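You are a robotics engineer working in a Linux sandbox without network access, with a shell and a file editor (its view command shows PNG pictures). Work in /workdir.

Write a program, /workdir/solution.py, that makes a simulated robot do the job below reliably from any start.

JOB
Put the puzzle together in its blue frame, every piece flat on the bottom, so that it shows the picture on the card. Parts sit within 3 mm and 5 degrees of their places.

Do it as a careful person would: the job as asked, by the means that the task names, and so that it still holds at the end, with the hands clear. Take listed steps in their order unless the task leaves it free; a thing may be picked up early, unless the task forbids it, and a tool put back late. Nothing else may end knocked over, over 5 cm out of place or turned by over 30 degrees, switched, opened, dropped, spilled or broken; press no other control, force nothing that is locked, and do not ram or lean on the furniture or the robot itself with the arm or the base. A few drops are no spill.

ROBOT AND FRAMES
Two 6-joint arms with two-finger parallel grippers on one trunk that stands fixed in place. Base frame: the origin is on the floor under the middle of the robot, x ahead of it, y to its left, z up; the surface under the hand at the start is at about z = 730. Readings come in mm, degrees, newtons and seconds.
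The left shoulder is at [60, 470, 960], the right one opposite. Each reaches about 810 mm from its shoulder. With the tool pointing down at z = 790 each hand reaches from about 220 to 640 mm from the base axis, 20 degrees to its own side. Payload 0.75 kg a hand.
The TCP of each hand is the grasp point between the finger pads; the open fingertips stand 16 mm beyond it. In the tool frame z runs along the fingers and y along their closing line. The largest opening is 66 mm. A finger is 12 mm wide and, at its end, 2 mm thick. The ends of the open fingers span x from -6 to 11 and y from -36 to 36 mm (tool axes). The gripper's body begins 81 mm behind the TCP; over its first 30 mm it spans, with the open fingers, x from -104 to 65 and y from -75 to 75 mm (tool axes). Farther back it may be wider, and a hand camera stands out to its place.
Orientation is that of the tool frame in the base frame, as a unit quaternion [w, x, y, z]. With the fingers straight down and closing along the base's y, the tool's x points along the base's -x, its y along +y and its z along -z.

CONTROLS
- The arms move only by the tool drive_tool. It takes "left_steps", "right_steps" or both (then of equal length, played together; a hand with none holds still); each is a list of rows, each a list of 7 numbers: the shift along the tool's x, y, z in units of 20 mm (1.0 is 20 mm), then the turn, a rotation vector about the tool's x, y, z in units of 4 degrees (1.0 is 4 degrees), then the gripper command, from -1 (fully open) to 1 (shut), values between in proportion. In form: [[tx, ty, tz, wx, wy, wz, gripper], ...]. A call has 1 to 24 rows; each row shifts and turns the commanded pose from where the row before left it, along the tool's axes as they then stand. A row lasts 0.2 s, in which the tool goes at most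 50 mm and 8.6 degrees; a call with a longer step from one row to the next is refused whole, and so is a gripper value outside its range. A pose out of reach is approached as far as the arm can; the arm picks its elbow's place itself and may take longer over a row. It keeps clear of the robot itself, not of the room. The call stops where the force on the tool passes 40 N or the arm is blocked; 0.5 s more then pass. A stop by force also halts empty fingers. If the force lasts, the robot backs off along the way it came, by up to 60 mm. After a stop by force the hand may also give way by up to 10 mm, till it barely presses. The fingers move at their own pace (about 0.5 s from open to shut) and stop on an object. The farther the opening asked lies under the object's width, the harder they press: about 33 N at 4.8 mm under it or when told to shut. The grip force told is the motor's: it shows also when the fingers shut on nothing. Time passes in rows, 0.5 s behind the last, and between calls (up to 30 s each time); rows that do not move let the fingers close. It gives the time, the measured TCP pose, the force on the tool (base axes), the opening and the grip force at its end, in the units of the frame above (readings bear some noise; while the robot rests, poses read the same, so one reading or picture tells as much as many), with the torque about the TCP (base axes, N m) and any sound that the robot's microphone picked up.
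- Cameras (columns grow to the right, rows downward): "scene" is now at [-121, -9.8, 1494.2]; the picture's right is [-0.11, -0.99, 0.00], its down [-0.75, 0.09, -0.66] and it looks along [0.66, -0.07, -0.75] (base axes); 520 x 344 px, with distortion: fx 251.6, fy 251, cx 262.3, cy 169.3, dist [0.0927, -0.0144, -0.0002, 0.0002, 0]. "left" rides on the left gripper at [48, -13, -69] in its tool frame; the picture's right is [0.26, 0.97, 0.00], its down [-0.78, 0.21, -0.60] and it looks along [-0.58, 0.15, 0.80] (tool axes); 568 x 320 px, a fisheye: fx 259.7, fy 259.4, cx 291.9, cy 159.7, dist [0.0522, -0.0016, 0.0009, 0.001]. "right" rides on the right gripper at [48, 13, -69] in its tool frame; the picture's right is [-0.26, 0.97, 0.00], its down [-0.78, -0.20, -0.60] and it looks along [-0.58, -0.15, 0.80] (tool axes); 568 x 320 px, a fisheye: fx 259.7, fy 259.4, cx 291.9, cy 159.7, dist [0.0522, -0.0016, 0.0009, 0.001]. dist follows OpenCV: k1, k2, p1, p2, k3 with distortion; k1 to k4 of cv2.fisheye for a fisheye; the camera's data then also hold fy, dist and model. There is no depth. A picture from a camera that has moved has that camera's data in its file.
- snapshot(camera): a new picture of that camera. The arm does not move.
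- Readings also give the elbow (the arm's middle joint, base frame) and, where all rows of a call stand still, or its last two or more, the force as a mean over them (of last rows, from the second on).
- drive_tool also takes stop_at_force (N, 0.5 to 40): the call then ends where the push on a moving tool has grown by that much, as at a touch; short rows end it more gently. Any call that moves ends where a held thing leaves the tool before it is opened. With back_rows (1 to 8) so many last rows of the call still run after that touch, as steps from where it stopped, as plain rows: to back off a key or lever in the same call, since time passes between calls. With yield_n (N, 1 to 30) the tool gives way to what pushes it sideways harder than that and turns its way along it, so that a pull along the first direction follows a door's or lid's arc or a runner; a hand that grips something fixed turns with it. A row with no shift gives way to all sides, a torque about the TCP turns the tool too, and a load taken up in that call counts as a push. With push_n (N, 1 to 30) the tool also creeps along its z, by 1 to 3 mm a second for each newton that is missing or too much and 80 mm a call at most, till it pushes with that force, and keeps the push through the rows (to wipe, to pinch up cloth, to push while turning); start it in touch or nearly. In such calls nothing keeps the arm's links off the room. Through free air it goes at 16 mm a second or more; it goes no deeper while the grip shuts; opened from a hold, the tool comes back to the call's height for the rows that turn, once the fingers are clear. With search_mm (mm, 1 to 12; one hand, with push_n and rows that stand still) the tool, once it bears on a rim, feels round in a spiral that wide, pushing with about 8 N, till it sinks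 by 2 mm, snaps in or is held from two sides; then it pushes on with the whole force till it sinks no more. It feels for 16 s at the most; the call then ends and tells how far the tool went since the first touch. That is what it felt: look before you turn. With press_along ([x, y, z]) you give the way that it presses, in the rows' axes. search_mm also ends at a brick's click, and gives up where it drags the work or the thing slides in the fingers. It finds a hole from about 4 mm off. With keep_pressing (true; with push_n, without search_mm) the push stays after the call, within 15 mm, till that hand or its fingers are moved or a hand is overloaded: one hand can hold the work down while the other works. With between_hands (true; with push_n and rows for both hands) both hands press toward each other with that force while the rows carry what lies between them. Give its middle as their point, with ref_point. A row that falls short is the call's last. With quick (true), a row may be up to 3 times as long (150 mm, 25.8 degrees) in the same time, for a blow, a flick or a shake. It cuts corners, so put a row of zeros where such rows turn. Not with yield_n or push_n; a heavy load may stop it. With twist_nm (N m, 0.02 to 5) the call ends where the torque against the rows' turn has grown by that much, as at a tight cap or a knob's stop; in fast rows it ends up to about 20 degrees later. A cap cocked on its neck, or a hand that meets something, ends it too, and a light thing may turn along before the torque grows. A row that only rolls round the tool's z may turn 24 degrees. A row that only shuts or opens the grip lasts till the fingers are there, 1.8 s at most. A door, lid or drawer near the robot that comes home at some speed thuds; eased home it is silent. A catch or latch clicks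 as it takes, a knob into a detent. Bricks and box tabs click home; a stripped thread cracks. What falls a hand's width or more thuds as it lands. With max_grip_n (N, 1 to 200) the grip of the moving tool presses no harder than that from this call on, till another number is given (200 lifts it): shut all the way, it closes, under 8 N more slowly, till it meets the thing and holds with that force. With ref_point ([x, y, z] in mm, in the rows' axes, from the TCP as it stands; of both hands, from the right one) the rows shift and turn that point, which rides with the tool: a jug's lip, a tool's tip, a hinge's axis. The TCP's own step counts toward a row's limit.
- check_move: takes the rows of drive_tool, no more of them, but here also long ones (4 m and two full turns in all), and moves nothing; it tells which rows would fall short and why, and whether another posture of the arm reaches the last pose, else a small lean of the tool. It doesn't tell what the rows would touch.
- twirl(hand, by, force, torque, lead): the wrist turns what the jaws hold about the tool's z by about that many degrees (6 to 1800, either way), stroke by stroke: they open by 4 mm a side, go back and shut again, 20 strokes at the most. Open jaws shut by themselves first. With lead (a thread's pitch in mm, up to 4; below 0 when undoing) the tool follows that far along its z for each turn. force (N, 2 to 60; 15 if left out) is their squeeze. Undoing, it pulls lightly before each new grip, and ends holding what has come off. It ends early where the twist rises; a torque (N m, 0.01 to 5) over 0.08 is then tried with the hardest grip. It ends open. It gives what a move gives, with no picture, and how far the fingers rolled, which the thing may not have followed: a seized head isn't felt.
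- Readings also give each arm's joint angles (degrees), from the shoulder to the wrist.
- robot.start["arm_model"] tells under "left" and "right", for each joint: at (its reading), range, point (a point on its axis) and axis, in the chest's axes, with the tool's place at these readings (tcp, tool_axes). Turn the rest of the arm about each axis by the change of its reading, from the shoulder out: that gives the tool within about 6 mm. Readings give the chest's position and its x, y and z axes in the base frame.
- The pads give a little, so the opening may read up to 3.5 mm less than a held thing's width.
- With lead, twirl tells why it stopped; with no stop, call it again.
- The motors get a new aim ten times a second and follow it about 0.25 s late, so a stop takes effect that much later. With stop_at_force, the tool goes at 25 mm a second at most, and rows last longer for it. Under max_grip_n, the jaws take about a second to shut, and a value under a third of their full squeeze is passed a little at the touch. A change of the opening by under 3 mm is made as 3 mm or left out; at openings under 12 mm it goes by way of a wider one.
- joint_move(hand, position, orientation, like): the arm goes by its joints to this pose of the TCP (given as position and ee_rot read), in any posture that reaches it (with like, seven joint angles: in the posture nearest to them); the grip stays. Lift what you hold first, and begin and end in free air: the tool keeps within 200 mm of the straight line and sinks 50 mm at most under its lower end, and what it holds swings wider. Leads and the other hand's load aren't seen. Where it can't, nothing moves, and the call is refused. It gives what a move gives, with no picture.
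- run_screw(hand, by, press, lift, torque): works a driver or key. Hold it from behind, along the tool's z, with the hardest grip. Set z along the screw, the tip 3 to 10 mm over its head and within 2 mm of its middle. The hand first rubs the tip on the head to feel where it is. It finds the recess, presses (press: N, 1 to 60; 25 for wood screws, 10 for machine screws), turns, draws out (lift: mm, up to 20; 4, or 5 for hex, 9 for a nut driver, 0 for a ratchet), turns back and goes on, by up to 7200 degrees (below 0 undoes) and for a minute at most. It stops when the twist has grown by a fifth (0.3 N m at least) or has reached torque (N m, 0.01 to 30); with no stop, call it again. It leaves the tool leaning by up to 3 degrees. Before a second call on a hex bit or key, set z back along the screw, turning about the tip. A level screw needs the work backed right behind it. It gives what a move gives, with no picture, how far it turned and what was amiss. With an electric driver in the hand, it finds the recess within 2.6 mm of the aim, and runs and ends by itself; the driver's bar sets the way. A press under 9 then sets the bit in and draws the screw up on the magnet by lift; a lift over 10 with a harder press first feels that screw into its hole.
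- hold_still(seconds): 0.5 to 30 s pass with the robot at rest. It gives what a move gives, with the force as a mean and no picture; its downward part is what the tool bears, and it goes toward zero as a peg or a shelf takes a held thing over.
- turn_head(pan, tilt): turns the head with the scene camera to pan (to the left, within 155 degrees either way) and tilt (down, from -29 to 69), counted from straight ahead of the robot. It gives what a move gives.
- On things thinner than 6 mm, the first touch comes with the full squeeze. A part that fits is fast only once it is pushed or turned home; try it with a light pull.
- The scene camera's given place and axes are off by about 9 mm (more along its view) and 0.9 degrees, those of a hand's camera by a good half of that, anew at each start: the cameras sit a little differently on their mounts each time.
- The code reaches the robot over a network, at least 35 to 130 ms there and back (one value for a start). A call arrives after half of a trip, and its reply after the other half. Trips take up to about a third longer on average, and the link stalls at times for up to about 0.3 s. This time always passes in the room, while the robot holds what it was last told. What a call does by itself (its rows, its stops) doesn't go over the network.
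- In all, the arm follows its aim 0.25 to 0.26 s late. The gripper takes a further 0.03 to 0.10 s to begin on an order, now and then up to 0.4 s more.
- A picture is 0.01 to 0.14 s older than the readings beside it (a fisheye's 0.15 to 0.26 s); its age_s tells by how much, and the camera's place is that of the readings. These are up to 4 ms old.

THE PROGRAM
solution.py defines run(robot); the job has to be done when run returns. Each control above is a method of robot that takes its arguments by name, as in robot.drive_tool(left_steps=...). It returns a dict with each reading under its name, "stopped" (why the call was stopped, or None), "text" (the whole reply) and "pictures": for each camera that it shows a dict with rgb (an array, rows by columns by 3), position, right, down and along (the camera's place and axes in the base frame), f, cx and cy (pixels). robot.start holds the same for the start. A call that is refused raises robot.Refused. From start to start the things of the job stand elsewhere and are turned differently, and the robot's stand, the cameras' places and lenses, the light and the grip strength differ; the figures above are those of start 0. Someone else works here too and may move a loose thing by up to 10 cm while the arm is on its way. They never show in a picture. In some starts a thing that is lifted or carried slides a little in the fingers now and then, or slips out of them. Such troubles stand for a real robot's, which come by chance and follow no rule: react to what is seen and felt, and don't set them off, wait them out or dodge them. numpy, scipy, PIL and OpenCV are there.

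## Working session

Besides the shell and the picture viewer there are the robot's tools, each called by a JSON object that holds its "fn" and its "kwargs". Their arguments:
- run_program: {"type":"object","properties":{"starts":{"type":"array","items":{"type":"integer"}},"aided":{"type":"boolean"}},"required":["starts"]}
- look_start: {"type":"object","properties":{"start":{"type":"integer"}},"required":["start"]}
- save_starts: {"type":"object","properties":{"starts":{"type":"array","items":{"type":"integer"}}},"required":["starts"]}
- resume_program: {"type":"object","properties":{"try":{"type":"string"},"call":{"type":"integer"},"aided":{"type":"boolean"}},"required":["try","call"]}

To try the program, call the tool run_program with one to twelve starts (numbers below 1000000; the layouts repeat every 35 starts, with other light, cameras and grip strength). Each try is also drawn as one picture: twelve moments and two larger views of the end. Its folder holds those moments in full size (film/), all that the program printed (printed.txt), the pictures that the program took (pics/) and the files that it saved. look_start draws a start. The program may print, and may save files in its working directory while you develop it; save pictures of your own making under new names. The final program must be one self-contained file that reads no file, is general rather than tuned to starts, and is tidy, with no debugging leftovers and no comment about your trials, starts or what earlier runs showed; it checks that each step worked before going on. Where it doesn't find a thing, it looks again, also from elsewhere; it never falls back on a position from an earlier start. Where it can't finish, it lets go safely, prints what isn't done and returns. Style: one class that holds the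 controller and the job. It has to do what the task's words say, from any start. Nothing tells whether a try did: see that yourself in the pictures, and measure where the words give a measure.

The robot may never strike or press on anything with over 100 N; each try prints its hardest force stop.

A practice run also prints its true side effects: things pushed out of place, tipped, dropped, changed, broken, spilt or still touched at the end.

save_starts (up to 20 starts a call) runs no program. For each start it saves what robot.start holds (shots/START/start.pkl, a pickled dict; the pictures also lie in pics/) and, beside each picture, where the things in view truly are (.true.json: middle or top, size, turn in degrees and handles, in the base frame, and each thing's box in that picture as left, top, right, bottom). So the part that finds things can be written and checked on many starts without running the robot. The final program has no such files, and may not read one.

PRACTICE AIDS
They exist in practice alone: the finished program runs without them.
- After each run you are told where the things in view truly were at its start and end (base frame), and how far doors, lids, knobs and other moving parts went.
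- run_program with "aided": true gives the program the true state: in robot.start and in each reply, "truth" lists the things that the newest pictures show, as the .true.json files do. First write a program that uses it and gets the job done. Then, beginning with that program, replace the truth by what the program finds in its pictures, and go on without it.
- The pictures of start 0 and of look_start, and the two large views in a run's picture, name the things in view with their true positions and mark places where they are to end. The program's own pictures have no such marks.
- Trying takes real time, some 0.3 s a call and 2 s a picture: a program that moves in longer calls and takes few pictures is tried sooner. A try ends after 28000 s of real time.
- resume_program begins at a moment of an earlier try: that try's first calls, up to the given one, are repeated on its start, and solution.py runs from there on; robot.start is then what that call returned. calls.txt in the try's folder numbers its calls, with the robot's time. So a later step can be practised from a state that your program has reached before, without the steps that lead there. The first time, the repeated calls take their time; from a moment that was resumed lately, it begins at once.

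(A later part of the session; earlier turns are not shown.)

```bash
cd /workdir/dev; cat src/30_survey.py; ls ../runs/024_start4212/pics | wc -l; ls ../runs/024_start4212/pics | head -20
```

```text
    # ---- Getting to know the arms and the table ----

    def calibrate_mount(self, arm, view):
        """Find where the camera sits on the hand from how it sees the fingertips."""
        edges, tool = finger_edges(arm.opening), self.tool(arm)
        view = SimpleNamespace(**{**vars(view), "free": np.ones_like(view.free)})
        light = np.minimum(view.rgb.max(2), 130) / 130
        aside = np.cross(edges["ahead"], unit(edges["point"] - arm.mount[:3, 3]))
        aside = unit(aside * (aside * edges["normal"]).sum(1, keepdims=True))
        sight = arm.mount[:3, :3] @ np.diag([1, 1, 2])
        poses = np.array([tool @ pose(sight @ shift) for shift in grid(*[np.arange(-10, 11)] * 3)])
        start = self.best_pose(view, light, np.r_[edges["point"] + 1.3 * aside, edges["point"] - 1.3 * aside],
                               np.repeat([[1.0], [-1.0]], len(edges), 0), poses)
        fit = self.fit(view, edges, start, (4, 4, 4, 0.4, 0.4, 0.4), (5, 3, 2, 2), self.dark_edges)
        if fit.support > 0.8:
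            arm.mount = inverse(fit.pose) @ view.camera
        return fit.support > 0.8

    def find_fingertips(self):
        """Calibrate both cameras' mounts, over the light table where the first picture won't do."""
        def over_table(arm):
            self.set_opening(arm, FULL_OPENING)
            for heading, (x, y) in itertools.product((180, 90, -90), ((400, 100), (380, 250))):
                tool = pose((x, y if arm.hand == "left" else -y - 250, 840), upright(heading))
                if self.travel(arm, tool) and self.calibrate_mount(arm, self.look(arm)):
                    return True
            return False

        unknown = [arm for hand, arm in self.arms.items()
                   if not self.calibrate_mount(arm, self.make_view(arm, self.robot.start["pictures"][hand]))]
        return all(over_table(arm) for arm in unknown)

    def sight_frame(self, arm, sightings, near, spread):
        """Look for the frame from where the arm is, and refine the arms' joint errors by it."""
        view = self.look(arm)
        fit = self.find_frame(view, near, spread)
        if fit:
            sightings.append((arm, arm.joints, inverse(view.camera) @ fit.pose))
            self.solve_offsets(sightings)
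        return view, fit

    def solve_offsets(self, sightings):
        """The joint errors and the frame's pose that make all sightings of it agree."""
        def unpack(values):
            offsets = dict(zip(self.arms, values[:12].reshape(2, 6)))
            return offsets, pose(values[12:15], turn("z", values[15]))

        def misses(values):
            offsets, frame = unpack(values)
            parts = [values[:12] / np.tile((1.2, 0.8, 0.8, 3, 2, 2.5), 2),
                     [(values[14] - FACE_HEIGHT) / 3, (values[15] + 90) / 4]]
            for arm, joints, seen in sightings:
                found = forward(arm.hand, joints + offsets[arm.hand]) @ arm.mount @ seen
                parts.append(change_of(inverse(frame) @ found, np.zeros(3)) / (2, 2, 1, 0.4, 0.4, 0.3))
            return np.concatenate(parts)

        arm, joints, seen = sightings[-1]
        guess = (forward(arm.hand, joints + arm.offsets) @ arm.mount @ seen)[:3, 3]
        values = least_squares(misses, np.r_[np.zeros(12), guess, -90], loss="soft_l1", f_scale=2).x
        offsets, self.frame = unpack(values)
        for hand, arm in self.arms.items():
            arm.offsets = offsets[hand]

    def calibrate(self):
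        """View the frame from several postures of each arm. The views, or None if it isn't found."""
        right, sightings, views = self.arms["right"], [], []
        for arm in self.arms.values():
            self.set_opening(arm, FULL_OPENING)
        for x, y in ((400, -180), (330, -80), (450, -300), (330, -400), (400, 0)):
            near = pose((x, y, FACE_HEIGHT), turn("z", -90))
            spots = self.viewpoints(right, near[:3, 3], 380, (15, 30, 45))
            if spots and self.travel(right, min(spots.values(), key=lambda tool: self.effort(right, tool))):
                view, fit = self.sight_frame(right, sightings, near, 150)
                if fit:
                    views.append(view)
                    break
        else:
            return None
        for arm in (right, self.arms["left"]):
            spots = self.viewpoints(arm, self.frame[:3, 3], 350, (0, 15, 30, 45, 60))
            if len(spots) < 6:
                spots = self.viewpoints(arm, self.frame[:3, 3], 430, (15, 30, 40, 50, 60))
            for tool in self.spread_out(arm, list(spots.values()), 4):
                if self.travel(arm, tool):
                    views.append(self.sight_frame(arm, sightings, self.frame, 70)[0])
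            self.seek_card(views)
        return [self.refresh(view) for view in views]

    def seek_card(self, views):
        """Find the card in these views, or else in new ones of the room behind the frame."""
        for view in views:
            if self.card is None:
                self.card = self.find_card(self.refresh(view))
        for aside, variant in itertools.product((0, 150, -150), (0, 1)):
            if self.card is None:
                view = self.view_spot(apply(self.frame, (aside, 300, 60)), 400, variant, (45, 60, 75))
                self.card = self.find_card(view) if view else None

    def relocate(self, arm):
        """Find the frame again after it has been moved. False if it isn't found."""
        spots = self.viewpoints(arm, self.frame[:3, 3], 330, (0, 15, 30, 45))
        for tool in sorted(spots.values(), key=lambda tool: self.effort(arm, tool))[:9:3]:
            if not self.travel(arm, tool):
                continue
            view = self.look(arm)
            if arm.held and not self.sight_held(arm, view):
                return False
            fit = self.find_frame(view, self.frame, 120)
            if fit:
                x, y, _, _, _, yaw = change_of(inverse(self.frame) @ fit.pose, np.zeros(3))
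                self.note("RELOCATED", x, y, yaw)
                self.frame = self.frame @ pose((x, y, 0), turn("z", yaw))
                return True
        return False

    def effort(self, arm, tool):
        """Roughly how long the way to a pose is, in degrees of the joints."""
        return np.abs(backward(arm.hand, tool) - arm.joints) @ (2, 1, 1, 0.5, 0.5, 1)

    def spread_out(self, arm, tools, count):
        """Up to `count` of these poses that differ most, in an order that saves turning."""
        postures = np.array([backward(arm.hand, tool) for tool in tools]).reshape(-1, 6)
        weighted, chosen = postures * (2, 1, 1, 1, 1, 0.6), []
        for _ in range(min(count, len(tools))):
            others = weighted[chosen] if chosen else weighted.mean(0, keepdims=True)
            chosen.append(np.linalg.norm(weighted[:, None] - others, axis=2).min(1).argmax())
        chosen.sort(key=lambda index: postures[index, 5], reverse=bool(arm.joints[5] > 0))
        return [tools[index] for index in chosen]

    def refresh(self, view):
        """Place an earlier view's camera by what is now known of its arm."""
        view.camera = forward(view.arm.hand, view.joints + view.arm.offsets) @ view.arm.mount
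        return view

    def centre_of(self, piece):
        return apply(self.loose[piece].pose, self.models[piece].centre)

    def note_pieces(self, view, middle, half):
        """Enter the loose pieces that a view shows in an area. The fits, by piece."""
        wanted = [piece for piece in PIECES if piece not in self.placed
                  and not any(arm.held and arm.held.piece == piece for arm in self.arms.values())]
        found = []
        for score, piece, start in self.match_pieces(view, middle, half, wanted, False) if wanted else ():
            fit = self.fit_piece(view, piece, start, coarse=score > 0.75)
            if fit.support > 0.35:
                found.append((score + 0.3 * fit.support, piece, fit))
        fits = {}
        for quality, piece, fit in sorted(found, key=lambda each: -each[0]):
            centre = apply(fit.pose, self.models[piece].centre)
            rivals = [other for other in self.loose
                      if (other == piece) != (np.linalg.norm(self.centre_of(other) - centre) < 30)]
            if piece in fits or quality < 0.9 or any(
                    other in fits or self.loose[other].quality > quality for other in rivals):
                continue
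            for other in rivals:
                del self.loose[other]
            fits[piece], doubt = fit, fit.doubt[:3].max() + fit.doubt[3:].max()
            known = self.loose.get(piece)
            if known is None or doubt < known.doubt:
                self.loose[piece] = SimpleNamespace(pose=fit.pose, quality=quality, doubt=doubt)
            self.loose[piece].quality = max(quality, known.quality if known else 0)
        return fits

    def note_fallen(self, view, piece, middle):
        """Enter a piece that a view shows on top of other things near a spot. False if it doesn't."""
        fits = [self.fit_piece(view, piece, start)
                for _, _, start in self.match_pieces(view, middle, (120, 120), [piece], True)[:6]]
        self.note("FALLEN", piece, [round(fit.support, 2) for fit in fits])
        best = max(fits, key=lambda fit: fit.support, default=None)
        if best and best.support > 0.5:
            self.loose[piece] = SimpleNamespace(pose=best.pose, quality=1.0 + 0.3 * best.support, doubt=0.0)
        return piece in self.loose

    def view_spot(self, target, distance, variant=0, leans=(0, 15, 30, 45)):
        """Look at a point with the nearer arm that can; variants look from other sides."""
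        for arm in sorted(self.arms.values(), key=lambda arm: np.linalg.norm(SHOULDERS[arm.hand] - target)):
            spots = self.viewpoints(arm, target, distance, leans)
            ranked = sorted(spots, key=lambda key: self.effort(arm, spots[key]) + 5 * abs(key[1] - 15))
            if ranked and self.travel(arm, spots[ranked[3 * variant % len(ranked)]]):
                return self.look(arm)
        return None

    def survey(self, wanted):
        """Look over the table, from new sides each round, till these pieces are surely found."""
        def missing():
            return [piece for piece in wanted if piece not in self.placed
                    and (piece not in self.loose or self.loose[piece].quality < (1.0, 0.9)[variant > 0])]

        stations = [(-290, -130), (-350, 0), (-290, 140), (0, 160), (290, 140), (350, 0), (290, -130),
                    (0, -130)]
        if self.arms["left"].parked:
            stations.reverse()
        for variant in range(3):
            for x, y in stations:
                if not missing():
                    return
                target = apply(self.frame, (x, y, 0))
                target[0] = max(target[0], 250)
                view = self.view_spot(target, 300, variant)
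                if view:
                    self.note_pieces(view, self.frame[:2, 3], (300, 500))
            stations.reverse()
2900
000_left.json
000_left.png
000_right.json
000_right.png
000_scene.json
000_scene.png
006_right.json
006_right.png
008_right.json
008_right.png
011_right.json
011_right.png
013_right.json
013_right.png
016_right.json
016_right.png
018_right.json
018_right.png
022_left.json
022_left.png
```

```bash
cd /workdir/dev; cat src/dbg.py; cat e1.py; cat sm.py; cat src/50_hands.py
```

```text
import pickle, time, builtins
np.set_printoptions(precision=2, suppress=True, linewidth=200)
_lines = []
def print(*a, end='\n'): _lines.append(' '.join(map(str, a)) + end)
class Spy:
    def __init__(s, robot): s.r = robot; s.log = []; s.start = robot.start; s.Refused = robot.Refused; s.job = None; s.tag = ''; s.t = 0
    def __getattr__(s, name):
        def call(**kw):
            rep = getattr(s.r, name)(**kw); s.t = rep.get('time_s', s.t)
            e = dict(name=name, kw=kw, tag=s.tag, t=s.t, rep={k: v for k, v in rep.items() if k != 'pictures'})
            if name == 'snapshot':
                shot = dict(rep['pictures'][kw['camera']]); shot['rgb'] = None; e['shot'] = shot; e['n'] = sum(x['name'] == 'snapshot' for x in s.log)
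                j = s.job
                e['state'] = pickle.loads(pickle.dumps(dict(arms=j.arms, frame=j.frame, puzzle=j.puzzle, card=j.card, loose=j.loose, placed=j.placed)))
                print('   snap', e['n'], 'call', len(s.log) + 1)
            if name == 'check_move' and 'short' in rep['text']: print('CHECK', rep['text'][:200].replace('\n', '|'))
            if name == 'drive_tool' and (rep['stopped'] or 'short' in rep['text']): print('STOP', s.tag, rep['stopped'], rep['text'][:300].replace('\n', '|'))
            s.log.append(e); return rep
        return call
def spied(robot, cls, method):
    spy = Spy(robot); job = spy.job = cls(spy); t = time.process_time()
    try: getattr(job, method)()
    finally:
        open('notes.txt', 'w').write(''.join(_lines))
        pickle.dump(dict(log=spy.log, start=robot.start), open('log.pkl', 'wb')); builtins.print('placed', len(job.placed), 'cpu', round(time.process_time() - t), 'sim', spy.t, 'calls', len(spy.log))
class Dropper(PuzzleJob):
    rng=None; drops=0
    def hover(self, arm):
        if self.rng is None: self.rng=np.random.default_rng(int(abs(self.frame[0,3])*1000))
        r=self.rng
        if self.drops<4 and len(self.placed)>=2 and r.random()<0.3:
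            kind=r.integers(4); xy=r.uniform(-70,70,2)*(kind>=2)+r.uniform(-2,2,2); h=(25,42,48,48)[kind]
            goal=raised(self.frame@pose((*xy,0))@inverse(arm.held.pose),h)
            if self.strain(arm.hand,goal)<np.inf:
                self.drops+=1; self.note("DROP",kind,xy); keep=arm.command
                if kind==3:
                    self.make_way(arm); path=self.route(arm.hand,self.tool(arm),goal); self.follow(arm,path[:-4]); arm.command=-1.0; self.follow(arm,path[-4:])
                else: self.travel(arm,goal); self.set_opening(arm,66)
                arm.command=keep; self.drive(arm,[],rest=3); return False
        return super().hover(arm)
def run(robot): spied(robot, Dropper, 'run')
import sys,glob,re
V='-v' in sys.argv
for n in sys.argv[1:]:
  for d in sorted(glob.glob(f'/workdir/runs/{n}*')):
    try: L=open(d+'/notes.txt').read().split('\n')
    except: print('#####',d,'no notes'); continue
    moves=[]; head=[]; cur=dict(x=head)
    for l in L:
        w=l.split()
        if len(w)<2 or w[0]=='snap': continue
        l=re.sub(r' +',' ',l)
        if w[1]=='==':
            cur=dict(t=w[0],h=f"{w[3]}{w[4][0]}{'*' if 'True' in l else ''}",p=0,a=0,s=0,r=0,seat='',x=[]); moves.append(cur)
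        elif w[1]=='frame' and 'card' in l:
            q=eval(l[l.index('{'):]); head.append(l[:l.index('{')]+f" n {len(q)} weak { {k:v for k,v in q.items() if v<1.0} }")
        elif w[1] in('frame','shut','LOWER','CHECKED','SHOVE') or w[0]=='CHECK': pass
        elif w[1]=='held':
            v=list(map(float,l[l.index('[')+1:l.index(']')].split()))
            if max(map(abs,v[:3]))>3.5 or max(map(abs,v[3:]))>6 or float(w[-1])<0.5: cur['x'].append(l[:70])
        elif w[1]=='pick': cur['p']+=1
        elif w[1]=='at': cur['a']+=1
        elif w[1]=='SWEEP': cur['s']+=1
        elif w[1]=='RIM': cur['r']+=1
        elif w[1]=='SEAT' and w[2]!='unseen' and not cur['seat'] and float(w[-1])<2: cur['seat']=l
        elif w[0]=='STOP': cur['x'].append('STOP '+('short' if w[1]=='None' else l[15:85]))
        else: cur['x'].append(l[:80])
    print('#####',d.split('/')[-1],*head[:6],'|',open(d+'/printed.txt').read().strip()[-300:])
    print('  ',' '.join(f"{m['h']}:{m['p']}/{m['a']}/{m['s']}" for m in moves[:24]),len(moves))
    for m in [m for m in moves if m['x']][:7]:
        x=[y for i,y in enumerate(m['x']) if i==0 or y[:12]!=m['x'][i-1][:12]]
        if x: print('    ',m['t'],m['h'],'; '.join(x[:9 if not V else 99]),'...' if len(x)>9 else '')

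    # ---- Picking up ----

    def sight_piece(self, arm, piece, search):
        """Fit a loose piece in a new view, searching round its last place if asked. The fit, or None."""
        view, known = self.look(arm), self.loose[piece]
        centre = self.centre_of(piece)
        fit = self.fit_piece(view, piece, known.pose, coarse=False)
        if search or fit.support < 0.55:
            known.quality = 0
            found = self.note_pieces(view, centre[:2], (140, 140)).get(piece, fit)
            fit = max(fit, found, key=lambda each: each.support)
        if fit.support < 0.5:
            self.loose.pop(piece, None)
            return None
        self.loose[piece] = SimpleNamespace(pose=fit.pose, quality=1.0 + 0.3 * fit.support, doubt=0.0)
        return fit

    def pick(self, arm, piece, grip):
        """Take a piece by a planned grip and lift it. False, with an empty hand, if that failed."""
        expected = self.loose[piece].pose
        self.set_opening(arm, min(grip.width + 13, FULL_OPENING))
        if not self.travel(arm, raised(expected @ grip.tool, 50)):
            return self.give_up(arm, piece, grip)
        found = self.sight_piece(arm, piece, search=True)
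        if not found:
            self.note("NOT THERE")
            return False
        change = change_of(inverse(expected) @ found.pose, self.models[piece].centre)
        if (np.linalg.norm(change[:3]) > 25 or np.linalg.norm(change[3:]) > 12
                or self.reachable(arm.hand, found.pose @ grip.tool, 1.5) is None):
            self.note("ELSEWHERE", change)
            return False
        if not self.straddle(arm, piece, grip):
            return self.give_up(arm, piece, grip)
        self.set_opening(arm, grip.width - 7)
        arm.held = SimpleNamespace(piece=piece, width=grip.width,
                                   pose=grip.swing @ inverse(self.tool(arm)) @ self.loose[piece].pose)
        self.note("shut", arm.opening, grip.width)
        if abs(arm.opening - grip.width + 1) < 3.2:
            self.rise(arm, 35)
            if self.sight_held(arm, self.look(arm)):
                del self.loose[piece]
                return True
        return self.give_up(arm, piece, grip)

    def straddle(self, arm, piece, grip):
        """Bring the open fingers down beside a piece by sight, asking a little less the longer it
        takes. False if they don't get there."""
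        height = 15.0
        for attempt in range(10):
            goal = self.loose[piece].pose @ pose((0, 0, height)) @ grip.tool
            if not (self.step(arm, goal, pace=8) and self.sight_piece(arm, piece, search=False)):
                self.note("VANISHED")
                return False
            miss = change_of(inverse(self.loose[piece].pose) @ self.tool(arm) @ inverse(grip.tool),
                             apply(grip.tool, TIP))
            along, across, above = abs(miss[:2] @ grip.facing), abs(miss[1::-1] @ grip.facing), miss[2]
            self.note("pick", height, miss)
            extra = max(attempt - 2, 0) / 5
            if (height == 0 and along < 1.5 + extra and across < 2 + extra
                    and -1 - extra < above < (grip.slack if extra else 1)):
                return True
            height = 0.0 if along < 3 and across < 3.5 and above < height + 4.5 else 15.0
        return False

    def give_up(self, arm, piece, grip):
        """Let go, get clear, and remember that this grip didn't work."""
        self.note("GIVE UP", piece)
        self.failures.append((piece, arm.hand, id(grip)))
        arm.held = None
        self.set_opening(arm, FULL_OPENING)
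        self.rise(arm, 45)
        return False

    def rise(self, arm, height):
        tool = self.tool(arm)
        return self.step(arm, raised(tool, min(height, max(830 - tool[2, 3], 0))), pace=15, learn=0)

    def sight_held(self, arm, view):
        """Update how the piece lies in the fingers and mask it in the view. False if it is gone."""
        held, model = arm.held, self.models[arm.held.piece]
        if arm.opening < held.width - 4.5:
            self.note("GONE", arm.opening)
            return False
        start = self.tool(arm) @ held.pose
        fit = self.fit(view, model.edges, start, (1, 1, 1, 2, 2, 1), (4, 2, 2))
        if fit.support < 0.65:
            fit = max(fit, self.fit_piece(view, held.piece, start), key=lambda each: each.support)
        self.note("held", change_of(inverse(start) @ fit.pose, model.centre), fit.support)
        if fit.support < 0.4:
            return False
        held.pose = inverse(self.tool(arm)) @ fit.pose
        prism = apply(fit.pose, np.r_[model.outline, model.outline - (0, 0, THICKNESS)])
        pixels = project(view, prism).reshape(2, -1, 2)
        for part in np.linspace(0, 1, 7):
            self.hide(view, pixels[0] + part * (pixels[1] - pixels[0]))
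        return True

    # ---- Putting in ----

    def sight_puzzle(self, view, tracking):
        """Update the poses of the frame and the pieces in it from a view. False if it isn't seen."""
        freedom, reaches = ((0.8, 0.8, 0.6, 0.2, 0.2, 0.4), (6, 4, 2, 2)) if tracking else (
            (4, 4, 3, 0.8, 0.8, 1), (14, 9, 5, 3, 2))
        fit = self.fit(view, self.landmarks(view, self.puzzle), self.puzzle, freedom, reaches,
                       play=(0.4, 0.4, 0.5))
        if tracking and fit.support < 0.4:
            return self.sight_puzzle(view, False)
        self.note("frame", change_of(inverse(self.puzzle) @ fit.pose @ fit.slides[RIM], np.zeros(3)), fit.support, fit.count)
        if fit.support < 0.35:
            return False
        self.puzzle = fit.pose @ fit.slides[RIM]
        for piece, place in self.placed.items():
            self.placed[piece] = inverse(fit.slides[RIM]) @ fit.slides[piece] @ place
        return True

    def seat(self, piece):
        """The pose in the frame that leaves a piece most room between its neighbours."""
        sides, centre = piece_sides(piece), self.models[piece].centre
        slopes, shifts = list(0.12 * np.eye(3)), [0.0] * 3
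        for index, (normal, distance, joint) in enumerate(sides):
            if joint and joint[2] in self.placed:
                head = joint[0] + joint[1] * KNOB_REACH * normal
                spots = [(head, normal), (head, normal[::-1]), (head, normal[::-1])]
                spots += [(normal * distance + sides[other][0] * sides[other][1], normal)
                          for other in (index - 1, index - 3)]
                for point, direction in spots:
                    point, direction = np.r_[point, 0], np.r_[direction, 0]
                    slopes.append([*direction[:2], np.radians(np.cross(point - centre, direction)[2])])
                    shifts.append((apply(self.placed[joint[2]], point) - point) @ direction)
        x, y, yaw = np.linalg.lstsq(np.array(slopes), np.array(shifts), rcond=None)[0]
        return nudge((x, y, 0, 0, 0, yaw), centre)

    def held_place(self, arm):
        return inverse(self.puzzle) @ self.tool(arm) @ arm.held.pose

    def held_heights(self, arm):
        """The heights of the held piece's underside over the frame's floor."""
        return apply(self.held_place(arm), self.models[arm.held.piece].outline)[:, 2]

    def sunk(self, piece, place):
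        """How far a piece at a pose in the frame has sunk between its neighbours, at the least."""
        edges = self.seated_edges(piece)
        return THICKNESS - apply(place, edges["point"][edges["seam"]])[:, 2].max(initial=0)

    def watch(self, arm, moved_freely):
        """Follow the held piece and the frame after a move.

        Raises LookupError if the arm was stopped, or the piece or the frame is no longer seen.
        """
        view = self.look(arm)
        if not (self.sight_held(arm, view) and self.sight_puzzle(view, tracking=True) and moved_freely):
            raise LookupError

    def steer(self, arm, goal, pace=6.0, learn=0.0):
        """Step the held piece to a pose in the frame and look. How far its underside is off sideways."""
        self.watch(arm, self.step(arm, self.puzzle @ goal @ inverse(arm.held.pose), pace, learn))
        model = self.models[arm.held.piece]
        underside = model.outline - (0, 0, THICKNESS)
        self.note("  at", change_of(self.held_place(arm), model.centre - (0, 0, THICKNESS)), "goal", change_of(goal, model.centre)[[0, 1, 2, 5]])
        return abs(apply(self.held_place(arm), underside) - apply(goal, underside))[:, :2].max()

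    def interlock(self, arm):
        """Set the held piece on its neighbours and wiggle it till it sinks in. False if it won't."""
        piece = arm.held.piece
        underside = self.models[piece].centre - (0, 0, THICKNESS)
        for press in (3.0, 3.0, 4.0, 2.5):
            for attempt in range(4):
                miss = self.steer(arm, raised(self.seat(piece), THICKNESS + 2.5), learn=0.5)
                if miss < 1.2 + 0.2 * attempt and self.held_heights(arm).max() < THICKNESS + 5.5:
                    break
            self.steer(arm, raised(self.seat(piece), THICKNESS - 1), pace=1.0)
            for radius in (1.2, 2.0, 2.8, 3.6, 2.0, 3.2):
                depth = self.sunk(piece, self.held_place(arm))
                if depth > 2.2:
                    return True
                if np.ptp(self.held_heights(arm)) > 4:
                    self.steer(arm, raised(self.seat(piece), THICKNESS - depth - 2), pace=1.5)
                point = apply(self.tool(arm) @ arm.held.pose, underside)
                miss = (apply(self.puzzle @ self.seat(piece), underside) - point)[:2]
                self.watch(arm, self.rub(arm, point, press, spiral(miss, 1.2 if depth > 1.2 else radius)))
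                self.note("SWEEP", radius, miss, self.sunk(piece, self.held_place(arm)), np.ptp(self.held_heights(arm)))
            if self.sunk(piece, self.held_place(arm)) > 1.8:
                return True
            self.steer(arm, raised(self.held_place(arm), 6.0), pace=2.0)
        return False

    def lowest_height(self, arm):
        """How far over the floor the held piece has to stay for the fingers to clear the others."""
        half = arm.held.width / 2
        spans = np.outer((-1, 1), (half + 2, half + 5, half + 8)).ravel()
        ends = apply(inverse(arm.held.pose), np.r_[grid((-2, 3, 8), spans, [16]), grid((-7, 12), spans, [8])])
        return max(0.0, (self.top_at(ends) - ends[:, 2]).max())

    def lower(self, arm):
        """Take the held piece past the rim and as far down as the fingers allow. False if it hangs
        on the top of a neighbour."""
        rim = THICKNESS + RIM_Z
        inward = -sum((normal for normal, _, joint in piece_sides(arm.held.piece) if not joint), np.zeros(2))
        for margin in (0.8, 1.2, 1.8, 2.4) if inward.any() else ():
            lowest = self.lowest_height(arm)
            self.steer(arm, pose((*margin * inward, rim + 2.5)), learn=0.25)
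            self.steer(arm, pose((*margin * inward, max(lowest - 2, rim - 5))), pace=2.0)
            heights = self.held_heights(arm)
            self.note("RIM", heights.min(), heights.max(), lowest)
            if heights.max() > THICKNESS - 1:
                return False
            if heights.max() < max(rim - 0.8, lowest + 0.6):
                break
        for _ in range(3):
            lowest = self.lowest_height(arm)
            miss = self.steer(arm, pose((0, 0, lowest - 0.3)), pace=3.0, learn=0.25)
            heights = self.held_heights(arm)
            self.note("LOWER", miss, heights.min(), heights.max(), lowest)
            if heights.max() > THICKNESS - 1 or (heights.min() < lowest + 1.0 and miss < 1.0):
                break
        return heights.max() < THICKNESS - 1

    def hover(self, arm):
        """Carry the held piece over its place and sight the frame, seeking it anew if it has moved."""
        for _ in range(3):
            goal = self.frame @ inverse(arm.held.pose)
            if self.strain(arm.hand, goal, margin=1.0) == np.inf or not self.travel(arm, raised(goal, 42)):
                return False
            view, self.puzzle = self.look(arm), self.frame
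            if not self.sight_held(arm, view):
                return False
            if self.sight_puzzle(view, tracking=False):
                return True
            if not self.relocate(arm):
                return False
        return False

    def insert(self, arm):
        """Bring the held piece into its place. False if it isn't in.

        A piece that is hooked into others is never drawn out again, for it would lift them too.
        """
        piece = arm.held.piece
        if not self.hover(arm):
            return False
        alone = not any(joint and joint[2] in self.placed for _, _, joint in piece_sides(piece))
        try:
            for _ in range(2):
                self.steer(arm, raised(self.seat(piece), THICKNESS + 9), pace=8, learn=0.7)
                if not (alone or self.interlock(arm)):
                    return False
                if self.lower(arm):
                    return True
                self.steer(arm, raised(self.held_place(arm), 12.0))
        except LookupError:
            return self.held_heights(arm).max() < THICKNESS - 2.5
        return False

    def release(self, arm):
        """Open the fingers a little, rise, and note where the piece now lies."""
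        held, arm.held = arm.held, None
        self.loose[held.piece] = SimpleNamespace(pose=self.tool(arm) @ held.pose, quality=0.0, doubt=9.0)
        self.set_opening(arm, min(held.width + 9, FULL_OPENING))
        self.rise(arm, 35)

    def put_down(self, arm, rest):
        """Set the held piece down at a resting pose. False if it was lost on the way."""
        if not self.travel(arm, raised(rest, 35) @ inverse(arm.held.pose)):
            return False
        if not self.sight_held(arm, self.look(arm)):
            return False
        for height in (5.0, 0.0):
            self.step(arm, raised(rest, height) @ inverse(arm.held.pose), learn=0.5 * (height > 0))
        return True

    def put_down_here(self, arm):
        """Lower the held piece, if it is still there, onto whatever lies under it."""
        if self.sight_held(arm, self.look(arm)):
            tool = self.tool(arm)
            face = apply(inverse(self.frame) @ tool @ arm.held.pose, self.models[arm.held.piece].outline)
            self.step(arm, raised(tool, (self.top_at(face) + THICKNESS - face[:, 2]).max()), learn=0)

    def top_at(self, points):
        """The height of the table, board, frame or placed piece under points in the puzzle's axes."""
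        outside = (np.abs(points[..., :2]) - RIM_OUTER).max(-1)
        off_board = (np.abs(points[..., :2]) - BOARD_OUTER).max(-1) > 3
        tops = np.select([off_board, outside > 0, outside > -RIM_WIDTH],
                         [TABLE_Z, BOARD_Z, RIM_Z], -THICKNESS)
        for piece in self.placed:
            tops[(outside <= -RIM_WIDTH) & (painted(self.models[piece].mask, points) > 0)] = 0
        return tops
```

```bash
cd /workdir/dev; cat src/10_motion.py; cat src/40_plan.py
```

```text
class PuzzleJob:
    """The controller of both arms, what their cameras make out, and the job's steps."""

    def __init__(self, robot):
        self.robot = robot
        self.picture = harbour_picture()
        self.inside_edges = picture_edges(self.picture)
        self.models = [piece_model(piece, self.picture, self.inside_edges) for piece in PIECES]
        self.rim_edges = make_edges(*along_polygon(box(*-RIM_OUTER, *RIM_OUTER), 2), FRAME_BLUE, z=RIM_Z)
        self.rim_edges["part"] = RIM
        self.templates = self.make_templates()
        self.frame = None  # its pose, level
        self.puzzle = None  # its pose as the arm at work sees it from close by
        self.card = None  # the pose of its picture
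        self.loose = {}  # piece: where it was last seen, and how surely
        self.placed = {}  # piece: its pose in the frame
        self.failures = []  # grips that didn't work
        self.checks = []  # pieces that needed a closer look
        self.arms = {hand: SimpleNamespace(
            hand=hand, offsets=np.zeros(6), lead=np.full(6, 0.25), command=-1.0, tints=[], held=None,
            parked=False) for hand in SHOULDERS}
        self.take_readings(robot.start)
        for arm in self.arms.values():
            arm.aim = arm.joints.copy()
            shot = robot.start["pictures"][arm.hand]
            axes = np.array([shot["right"], shot["down"], shot["along"]]).T
            camera = pose(shot["position"], Rotation.from_matrix(axes).as_matrix())
            arm.mount = inverse(self.tool(arm)) @ camera

    # ---- Moving the arms ----

    def take_readings(self, reply):
        for hand, arm in self.arms.items():
            rotation = Rotation.from_quat(np.roll(reply[f"{hand}_ee_rot"], -1)).as_matrix()
            arm.joints = backward(hand, pose(reply[f"{hand}_position"], rotation))
            arm.opening = reply[f"{hand}_gripper_width"]

    def tool(self, arm):
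        """Where the tool truly is: the readings, less the joints' estimated errors."""
        return forward(arm.hand, arm.joints + arm.offsets)

    def drive(self, arm, aims, rest=1):
        """Lead the commanded pose through these joint aims. False if the arm didn't get there."""
        aims = [arm.aim, *aims]
        aims += aims[-1:] * rest
        for first in range(0, len(aims) - 1, 24):
            part = aims[first:first + 25]
            rows = self.rows_between([forward(arm.hand, joints) for joints in part], arm.command)
            try:
                reply = self.robot.drive_tool(**{f"{arm.hand}_steps": rows})
            except self.robot.Refused:
                return False
            self.take_readings(reply)
            if reply["stopped"] or "short" in reply["text"]:
                arm.aim = arm.joints.copy()
                return False
            arm.aim = part[-1]
        return True

    @staticmethod
    def rows_between(poses, command):
        steps = [change_of(inverse(a) @ b, np.zeros(3)) for a, b in zip(poses, poses[1:])]
        return [[*np.round(step / (20, 20, 20, 4, 4, 4), 7).tolist(), command] for step in steps]

    def set_opening(self, arm, opening):
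        arm.command = float(np.clip(1 - 2 * opening / FULL_OPENING, -1, 1))
        self.drive(arm, [], rest=2)

    def step(self, arm, goal, pace=12.0, learn=0.5):
        """A short straight move to a true pose, allowing for the friction in each joint.

        arm.lead is how far an aim has to be ahead of a joint that turns forward. It learns from a
        share of what the move missed, which should be none where the hand may touch something.
        """
        target = backward(arm.hand, goal) - arm.offsets
        needed = target - arm.joints
        heading = np.sign(needed) * (abs(needed) > (0.02, 0.06, 0.05, 0.06, 0.06, 0.15))
        start = arm.joints + arm.lead + (heading - 1) / 2 * dead_band(target)
        change = change_of(goal @ inverse(self.tool(arm)), goal[:3, 3])
        count = int(max(np.linalg.norm(change[:3]) / pace, np.linalg.norm(change[3:]) / 4)) + 1
        finished = self.drive(arm, [start + needed * part / count for part in range(1, count + 1)])
        arm.lead = arm.lead + learn * finished * np.clip(target - arm.joints, -0.8, 0.8)
        return finished

    def rub(self, arm, point, press, track):
        """Bear down with a point of the hand by about `press` newtons and slide it along a track of
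        level shifts. Waist and wrist alone do the sliding, so that the push stays the same."""
        local, band = apply(inverse(self.tool(arm)), point), dead_band(arm.joints)
        slopes = np.stack([apply(forward(arm.hand, arm.joints + arm.offsets + 0.01 * axis), local) - point
                           for axis in np.eye(6)], 1) * 100
        levers = np.r_[0, -slopes[2, 1:3], 0, 0, 0]
        middle = arm.joints + arm.lead - band / 2 * (1, 0, 1, 1, 1, 1) + press * levers / (levers @ levers)
        turns = np.zeros((len(track) + 1, 6))
        turns[1:, [0, 4]] = np.linalg.lstsq(slopes[:2, [0, 4]], np.transpose(track), rcond=0.05)[0].T
        return self.drive(arm, list(middle + turns[1:] + np.sign(np.diff(turns, axis=0)) * band / 2), rest=0)

    def clearance(self, tool):
        """How far the hand stays from the card."""
        body = apply(tool, HAND_BODY)
        if self.card is None:
            return max(body[:, 2].min() - CARD_TOP, 500 - body[:, 0].max())
        local = apply(inverse(self.card), body)
        return max(body[:, 2].min() - CARD_TOP, local[:, 2].min(),
                   local[:, 0].min() - 155, -155 - local[:, 0].max())

    def reachable(self, hand, tool, margin):
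        """The joint angles for a pose if they keep a margin from their limits, else None."""
        joints = backward(hand, tool)
        room = np.r_[joints - JOINT_RANGES[0], JOINT_RANGES[1] - joints + self.arms[hand].offsets]
        return joints if room.min() > margin else None

    def leg(self, hand, start, end):
        """Joint angles that take the fingertips straight from pose to pose, or None."""
        first, last = backward(hand, start), backward(hand, end)
        tips = apply(start, TIP), apply(end, TIP)
        swing = np.linalg.norm(change_of(end @ inverse(start), TIP)[3:])
        count = int(max(np.linalg.norm(tips[1] - tips[0]) / 35, swing / 7)) + 1
        least_room = min(10, self.clearance(start), self.clearance(end)) - 1
        while True:
            tools = [start]
            for part in np.arange(1, count + 1) / count:
                rotation = forward(hand, first + part * (last - first))[:3, :3]
                tools.append(pose(tips[0] + part * (tips[1] - tips[0]) - rotation @ TIP, rotation))
            rows = np.array(self.rows_between(tools, 0))
            if np.linalg.norm(rows[:, 3:6], axis=1).max() < 1.8:
                break
            count += 1 + count // 8
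        path = [self.reachable(hand, tool, 1.0) for tool in tools[1:]]
        blocked = any(joints is None for joints in path)
        return None if blocked or min(map(self.clearance, tools)) < least_room else path

    def route(self, hand, start, goal):
        """A path that rises clear of the pieces, crosses over and comes down, or None."""
        def above(tool, height):
            return raised(tool, max(0.0, height - apply(tool, TIP)[2]))

        def drawn_in(tool):
            joints = backward(hand, tool)
            joints[1:5] = 20, 95, 0, 65
            return forward(hand, joints)

        up, over = above(start, CARRY_HEIGHT), above(goal, CARRY_HEIGHT)
        for detour in ([], [above(up, 880), above(over, 880)], [drawn_in(goal)],
                       [drawn_in(start), drawn_in(goal)]):
            stops = [start, up, *detour, over, goal]
            legs = [self.leg(hand, a, b) for a, b in zip(stops, stops[1:]) if not np.allclose(a, b)]
            if all(legs):
                return [joints for leg in legs for joints in leg]
        return None

    def travel(self, arm, goal):
        """Take the tool to a true pose, with the other arm out of the way."""
        self.make_way(arm)
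        arm.parked = False
        return self.follow(arm, self.route(arm.hand, self.tool(arm), goal))

    def make_way(self, arm):
        for other in self.arms.values():
            if other is not arm and not other.parked:
                self.park(other)

    def follow(self, arm, path):
        if not path:
            return path is not None
        path = np.array([arm.joints] + [joints - arm.offsets for joints in path])
        aims, heading = [], np.zeros(6)
        for joints, change in zip(path[1:], np.diff(path, axis=0)):
            heading = np.where(abs(change) > 0.05, np.sign(change), heading)
            aims.append(joints + arm.lead + (heading - 1) / 2 * dead_band(joints))
        finished = self.drive(arm, aims)
        arm.lead = np.clip(arm.lead + 0.7 * finished * (path[-1] - arm.joints), -2.5, 2.5)
        return finished

    def park(self, arm):
        joints = np.array([-8 if arm.hand == "left" else -12, 0, 95, 0, 80, 0], float)
        joints[5] = np.clip(arm.joints[5], -100, 100)
        goal = forward(arm.hand, joints)
        arm.parked = self.follow(arm, self.route(arm.hand, self.tool(arm), goal))

    def viewpoints(self, arm, target, distance, leans):
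        """Reachable tool poses whose camera has a point in clear view, by heading and lean."""
        sight = np.array([-np.sin(np.radians(17)), 0, np.cos(np.radians(17))])
        found = {}
        for heading, lean in itertools.product(range(-180, 180, 45), leans):
            rotation = upright(heading, lean)
            tool = pose(target - rotation @ (arm.mount[:3, 3] + distance * sight), rotation)
            if (self.reachable(arm.hand, tool, 8.0) is not None and self.clearance(tool) > 20
                    and apply(tool, HAND_BODY)[:, 0].min() > 175):
                found[heading, lean] = tool
        return found

    # ---- Planning a piece's way ----

    def strain(self, hand, tool, margin=3.0):
        """The cost of working at a pose; infinite if it is out of reach or too near something."""
        joints = self.reachable(hand, tool, margin)
        if joints is None:
            return np.inf
        body = apply(tool, HAND_BODY)[4:]
        room = min(self.clearance(tool), self.clearance(raised(tool, 40)))
        deck = np.maximum(body[:, 0] - PLATFORM_FRONT, body[:, 2] - PLATFORM_TOP - 15).min()
        if room < 12 or deck < -12 or self.scrapes(body):
            return np.inf
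        return (max(joints[1] - 54, 0) / 7 + max(abs(joints[5]) - 150, 0) / 15
                + max(25 - joints[4], 0) / 8 + max(40 - room, 0) / 15 + max(30 - deck, 0) / 12)

    def scrapes(self, body):
        """Whether the lowest edge of a leaning hand's body comes too near what lies under it."""
        ends = body[np.argsort(body[:, 2])[:2]]
        if ends[0, 2] > FACE_HEIGHT + 18:
            return False
        edge = np.linspace(*ends, 7)
        local = apply(inverse(self.frame), edge)
        tops = np.where((np.abs(local[:, :2]) - RIM_OUTER).max(1) < 25, 0, BOARD_Z) + self.frame[2, 3]
        for piece, known in self.loose.items():
            near = np.linalg.norm((edge - self.centre_of(piece))[:, :2], axis=1) < 65
            tops[near] = np.maximum(tops[near], apply(known.pose, self.models[piece].outline)[:, 2].max())
        return (edge[:, 2] - tops).min() < 8

    def finger_room(self, piece, tool, grip):
        """The cost of the fingers coming down on the board or the frame, or near other pieces."""
        spans = np.outer((-1, 1), (grip.width / 2 + 2, grip.width / 2 + 9)).ravel()
        fingers = apply(tool, grid((-5, 3, 11), spans, [16]))
        local = apply(inverse(self.frame), fingers)
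        room = -10 if (self.top_at(local) - local[:, 2]).max() > grip.slack else np.inf
        for other, known in self.loose.items():
            if other != piece and np.linalg.norm(self.centre_of(other) - tool[:3, 3]) < 110:
                outline = apply(known.pose, self.models[other].outline)[:, :2].astype(np.float32)
                room = min(room, *(-cv2.pointPolygonTest(outline, point, True)
                                   for point in fingers[:, :2].tolist()))
        return 0 if room > 6 else min((6 - room) / 2, 8)

    def options(self, piece, place, choices, loose=True):
        """Of these (cost, arm, grip), those that work with the piece at a pose, cheapest first."""
        rated = []
        for cost, arm, grip in choices:
            tool = place @ grip.tool
            cost += self.strain(arm.hand, tool)
            if cost < np.inf:
                rated.append((cost + (self.finger_room(piece, tool, grip) if loose else 0), arm, grip))
        return sorted(rated, key=lambda each: each[0])

    def choices(self, piece, grips):
        return [(grip.cost + 3 * self.failures.count((piece, arm.hand, id(grip))), arm, grip)
                for arm in self.arms.values() for grip in grips]

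    def allowed(self, arm, tool):
        """Near the robot's own body, ask it whether the hand may go there with some room to spare."""
        if apply(tool, HAND_BODY)[:, 0].min() > PLATFORM_FRONT + 110:
            return True
        self.make_way(arm)
        goal = backward(arm.hand, tool) - arm.offsets
        high = backward(arm.hand, pose((90, 0, 150)) @ tool)
        poses = [forward(arm.hand, arm.aim + part * (high - arm.aim)) for part in np.linspace(0, 1, 7)]
        poses += [pose(shift) @ forward(arm.hand, goal) for shift in ((0, 0, 55), (-5, 0, 20), (-5, 0, -6))]
        try:
            reply = self.robot.check_move(**{f"{arm.hand}_steps": self.rows_between(poses, arm.command)})
        except self.robot.Refused:
            return False
        return not re.search(r"short: row (\d+, )*[789]\b", reply["text"])

    def resting_places(self, piece):
        """Free flat spots on the board, or in the empty part of the frame, to put a piece down."""
        spots = []
        for x, y in grid(np.arange(-320, 321, 16), np.arange(-120, 121, 15)):
            if abs(x) < 49 and abs(y) < 23:
                spot = np.array([x, y, 0.0])
                if any(np.linalg.norm(self.models[other].outline - spot, axis=1).min() < 55
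                       or painted(self.models[other].mask, spot) for other in self.placed):
                    continue
            elif np.linalg.norm(np.maximum(np.abs((x, y)) - RIM_OUTER, 0)) > 64:
                spot = np.array([x, y, BOARD_Z + THICKNESS])
            else:
                continue
            spot = apply(self.frame, spot)
            if all(np.linalg.norm(apply(known.pose, self.models[other].outline) - spot, axis=1).min() > 52
                   for other, known in self.loose.items() if other != piece):
                spots.append(spot)
        return spots

    def plan(self, piece):
        """(arm, grip, resting pose) for the piece's next move; no resting pose means into the frame."""
        now = self.loose[piece].pose
        behind = [normal for normal, _, joint in piece_sides(piece) if joint and joint[2] in self.placed]
        finishes = self.options(piece, self.frame, [
            (cost + 0.7 * (not any(normal @ grip.facing > 0.5 for normal in behind)), arm, grip)
            for cost, arm, grip in self.choices(piece, self.models[piece].shallow_grips)], loose=False)
        if not finishes:
            return None
        plans = [(cost, arm, grip, None) for cost, arm, grip in self.options(piece, now, finishes)]
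        if not plans or plans[0][0] > finishes[0][0] + DETOUR_COST:
            plans += self.detours(piece, finishes[:16])
        refused = []
        for _, arm, grip, rest in sorted(plans, key=lambda each: each[0]):
            if (arm.hand, id(grip)) in refused:
                continue
            if not self.allowed(arm, now @ grip.tool):
                refused.append((arm.hand, id(grip)))
            elif self.allowed(arm, (self.frame if rest is None else rest) @ grip.tool):
                return arm, grip, rest
        return None

    def detours(self, piece, finishes):
        """(cost, arm, grip, resting pose) for moves that lay a piece ready for one of these grips."""
        def awkwardness(spot):
            reaches = [np.linalg.norm((spot - SHOULDERS[arm.hand])[:2])
                       for _, arm, _ in starts[:1] + finishes[:1]]
            return max(abs(reach - 430) for reach in reaches) + max(320 - spot[0], 0)

        model, plans = self.models[piece], []
        starts = self.options(piece, self.loose[piece].pose, self.choices(piece, model.deep_grips))[:24]
        spots = sorted(self.resting_places(piece), key=awkwardness)[:12]
        for spot, yaw in itertools.product(spots, range(0, 360, 30)):
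            rest = pose(spot, turn("z", yaw)) @ pose(-model.centre)
            seconds = self.options(piece, rest, finishes, loose=False)
            firsts = self.options(piece, rest, starts, loose=False)[:4] if seconds else []
            plans += [(seconds[0][0] + DETOUR_COST + (cost - starts[0][0]) / 2, arm, grip, rest)
                      for cost, arm, grip in firsts]
        return plans

    def next_move(self):
        """The piece to move next and its plan, or None.

        Pieces go in from the far left corner on, so that each meets two neighbours at most. One that
        keeps failing has to wait, for others may be lying in its way.
        """
        def delay(piece):
            awaited = sum(joint[2] not in self.placed for _, _, joint in piece_sides(piece)[2:] if joint)
            return awaited + sum(failure[0] == piece for failure in self.failures) // 4

        for piece in sorted((piece for piece in ORDER if piece in self.loose), key=delay):
            plan = self.plan(piece)
            if plan:
                return piece, plan
        return None
```

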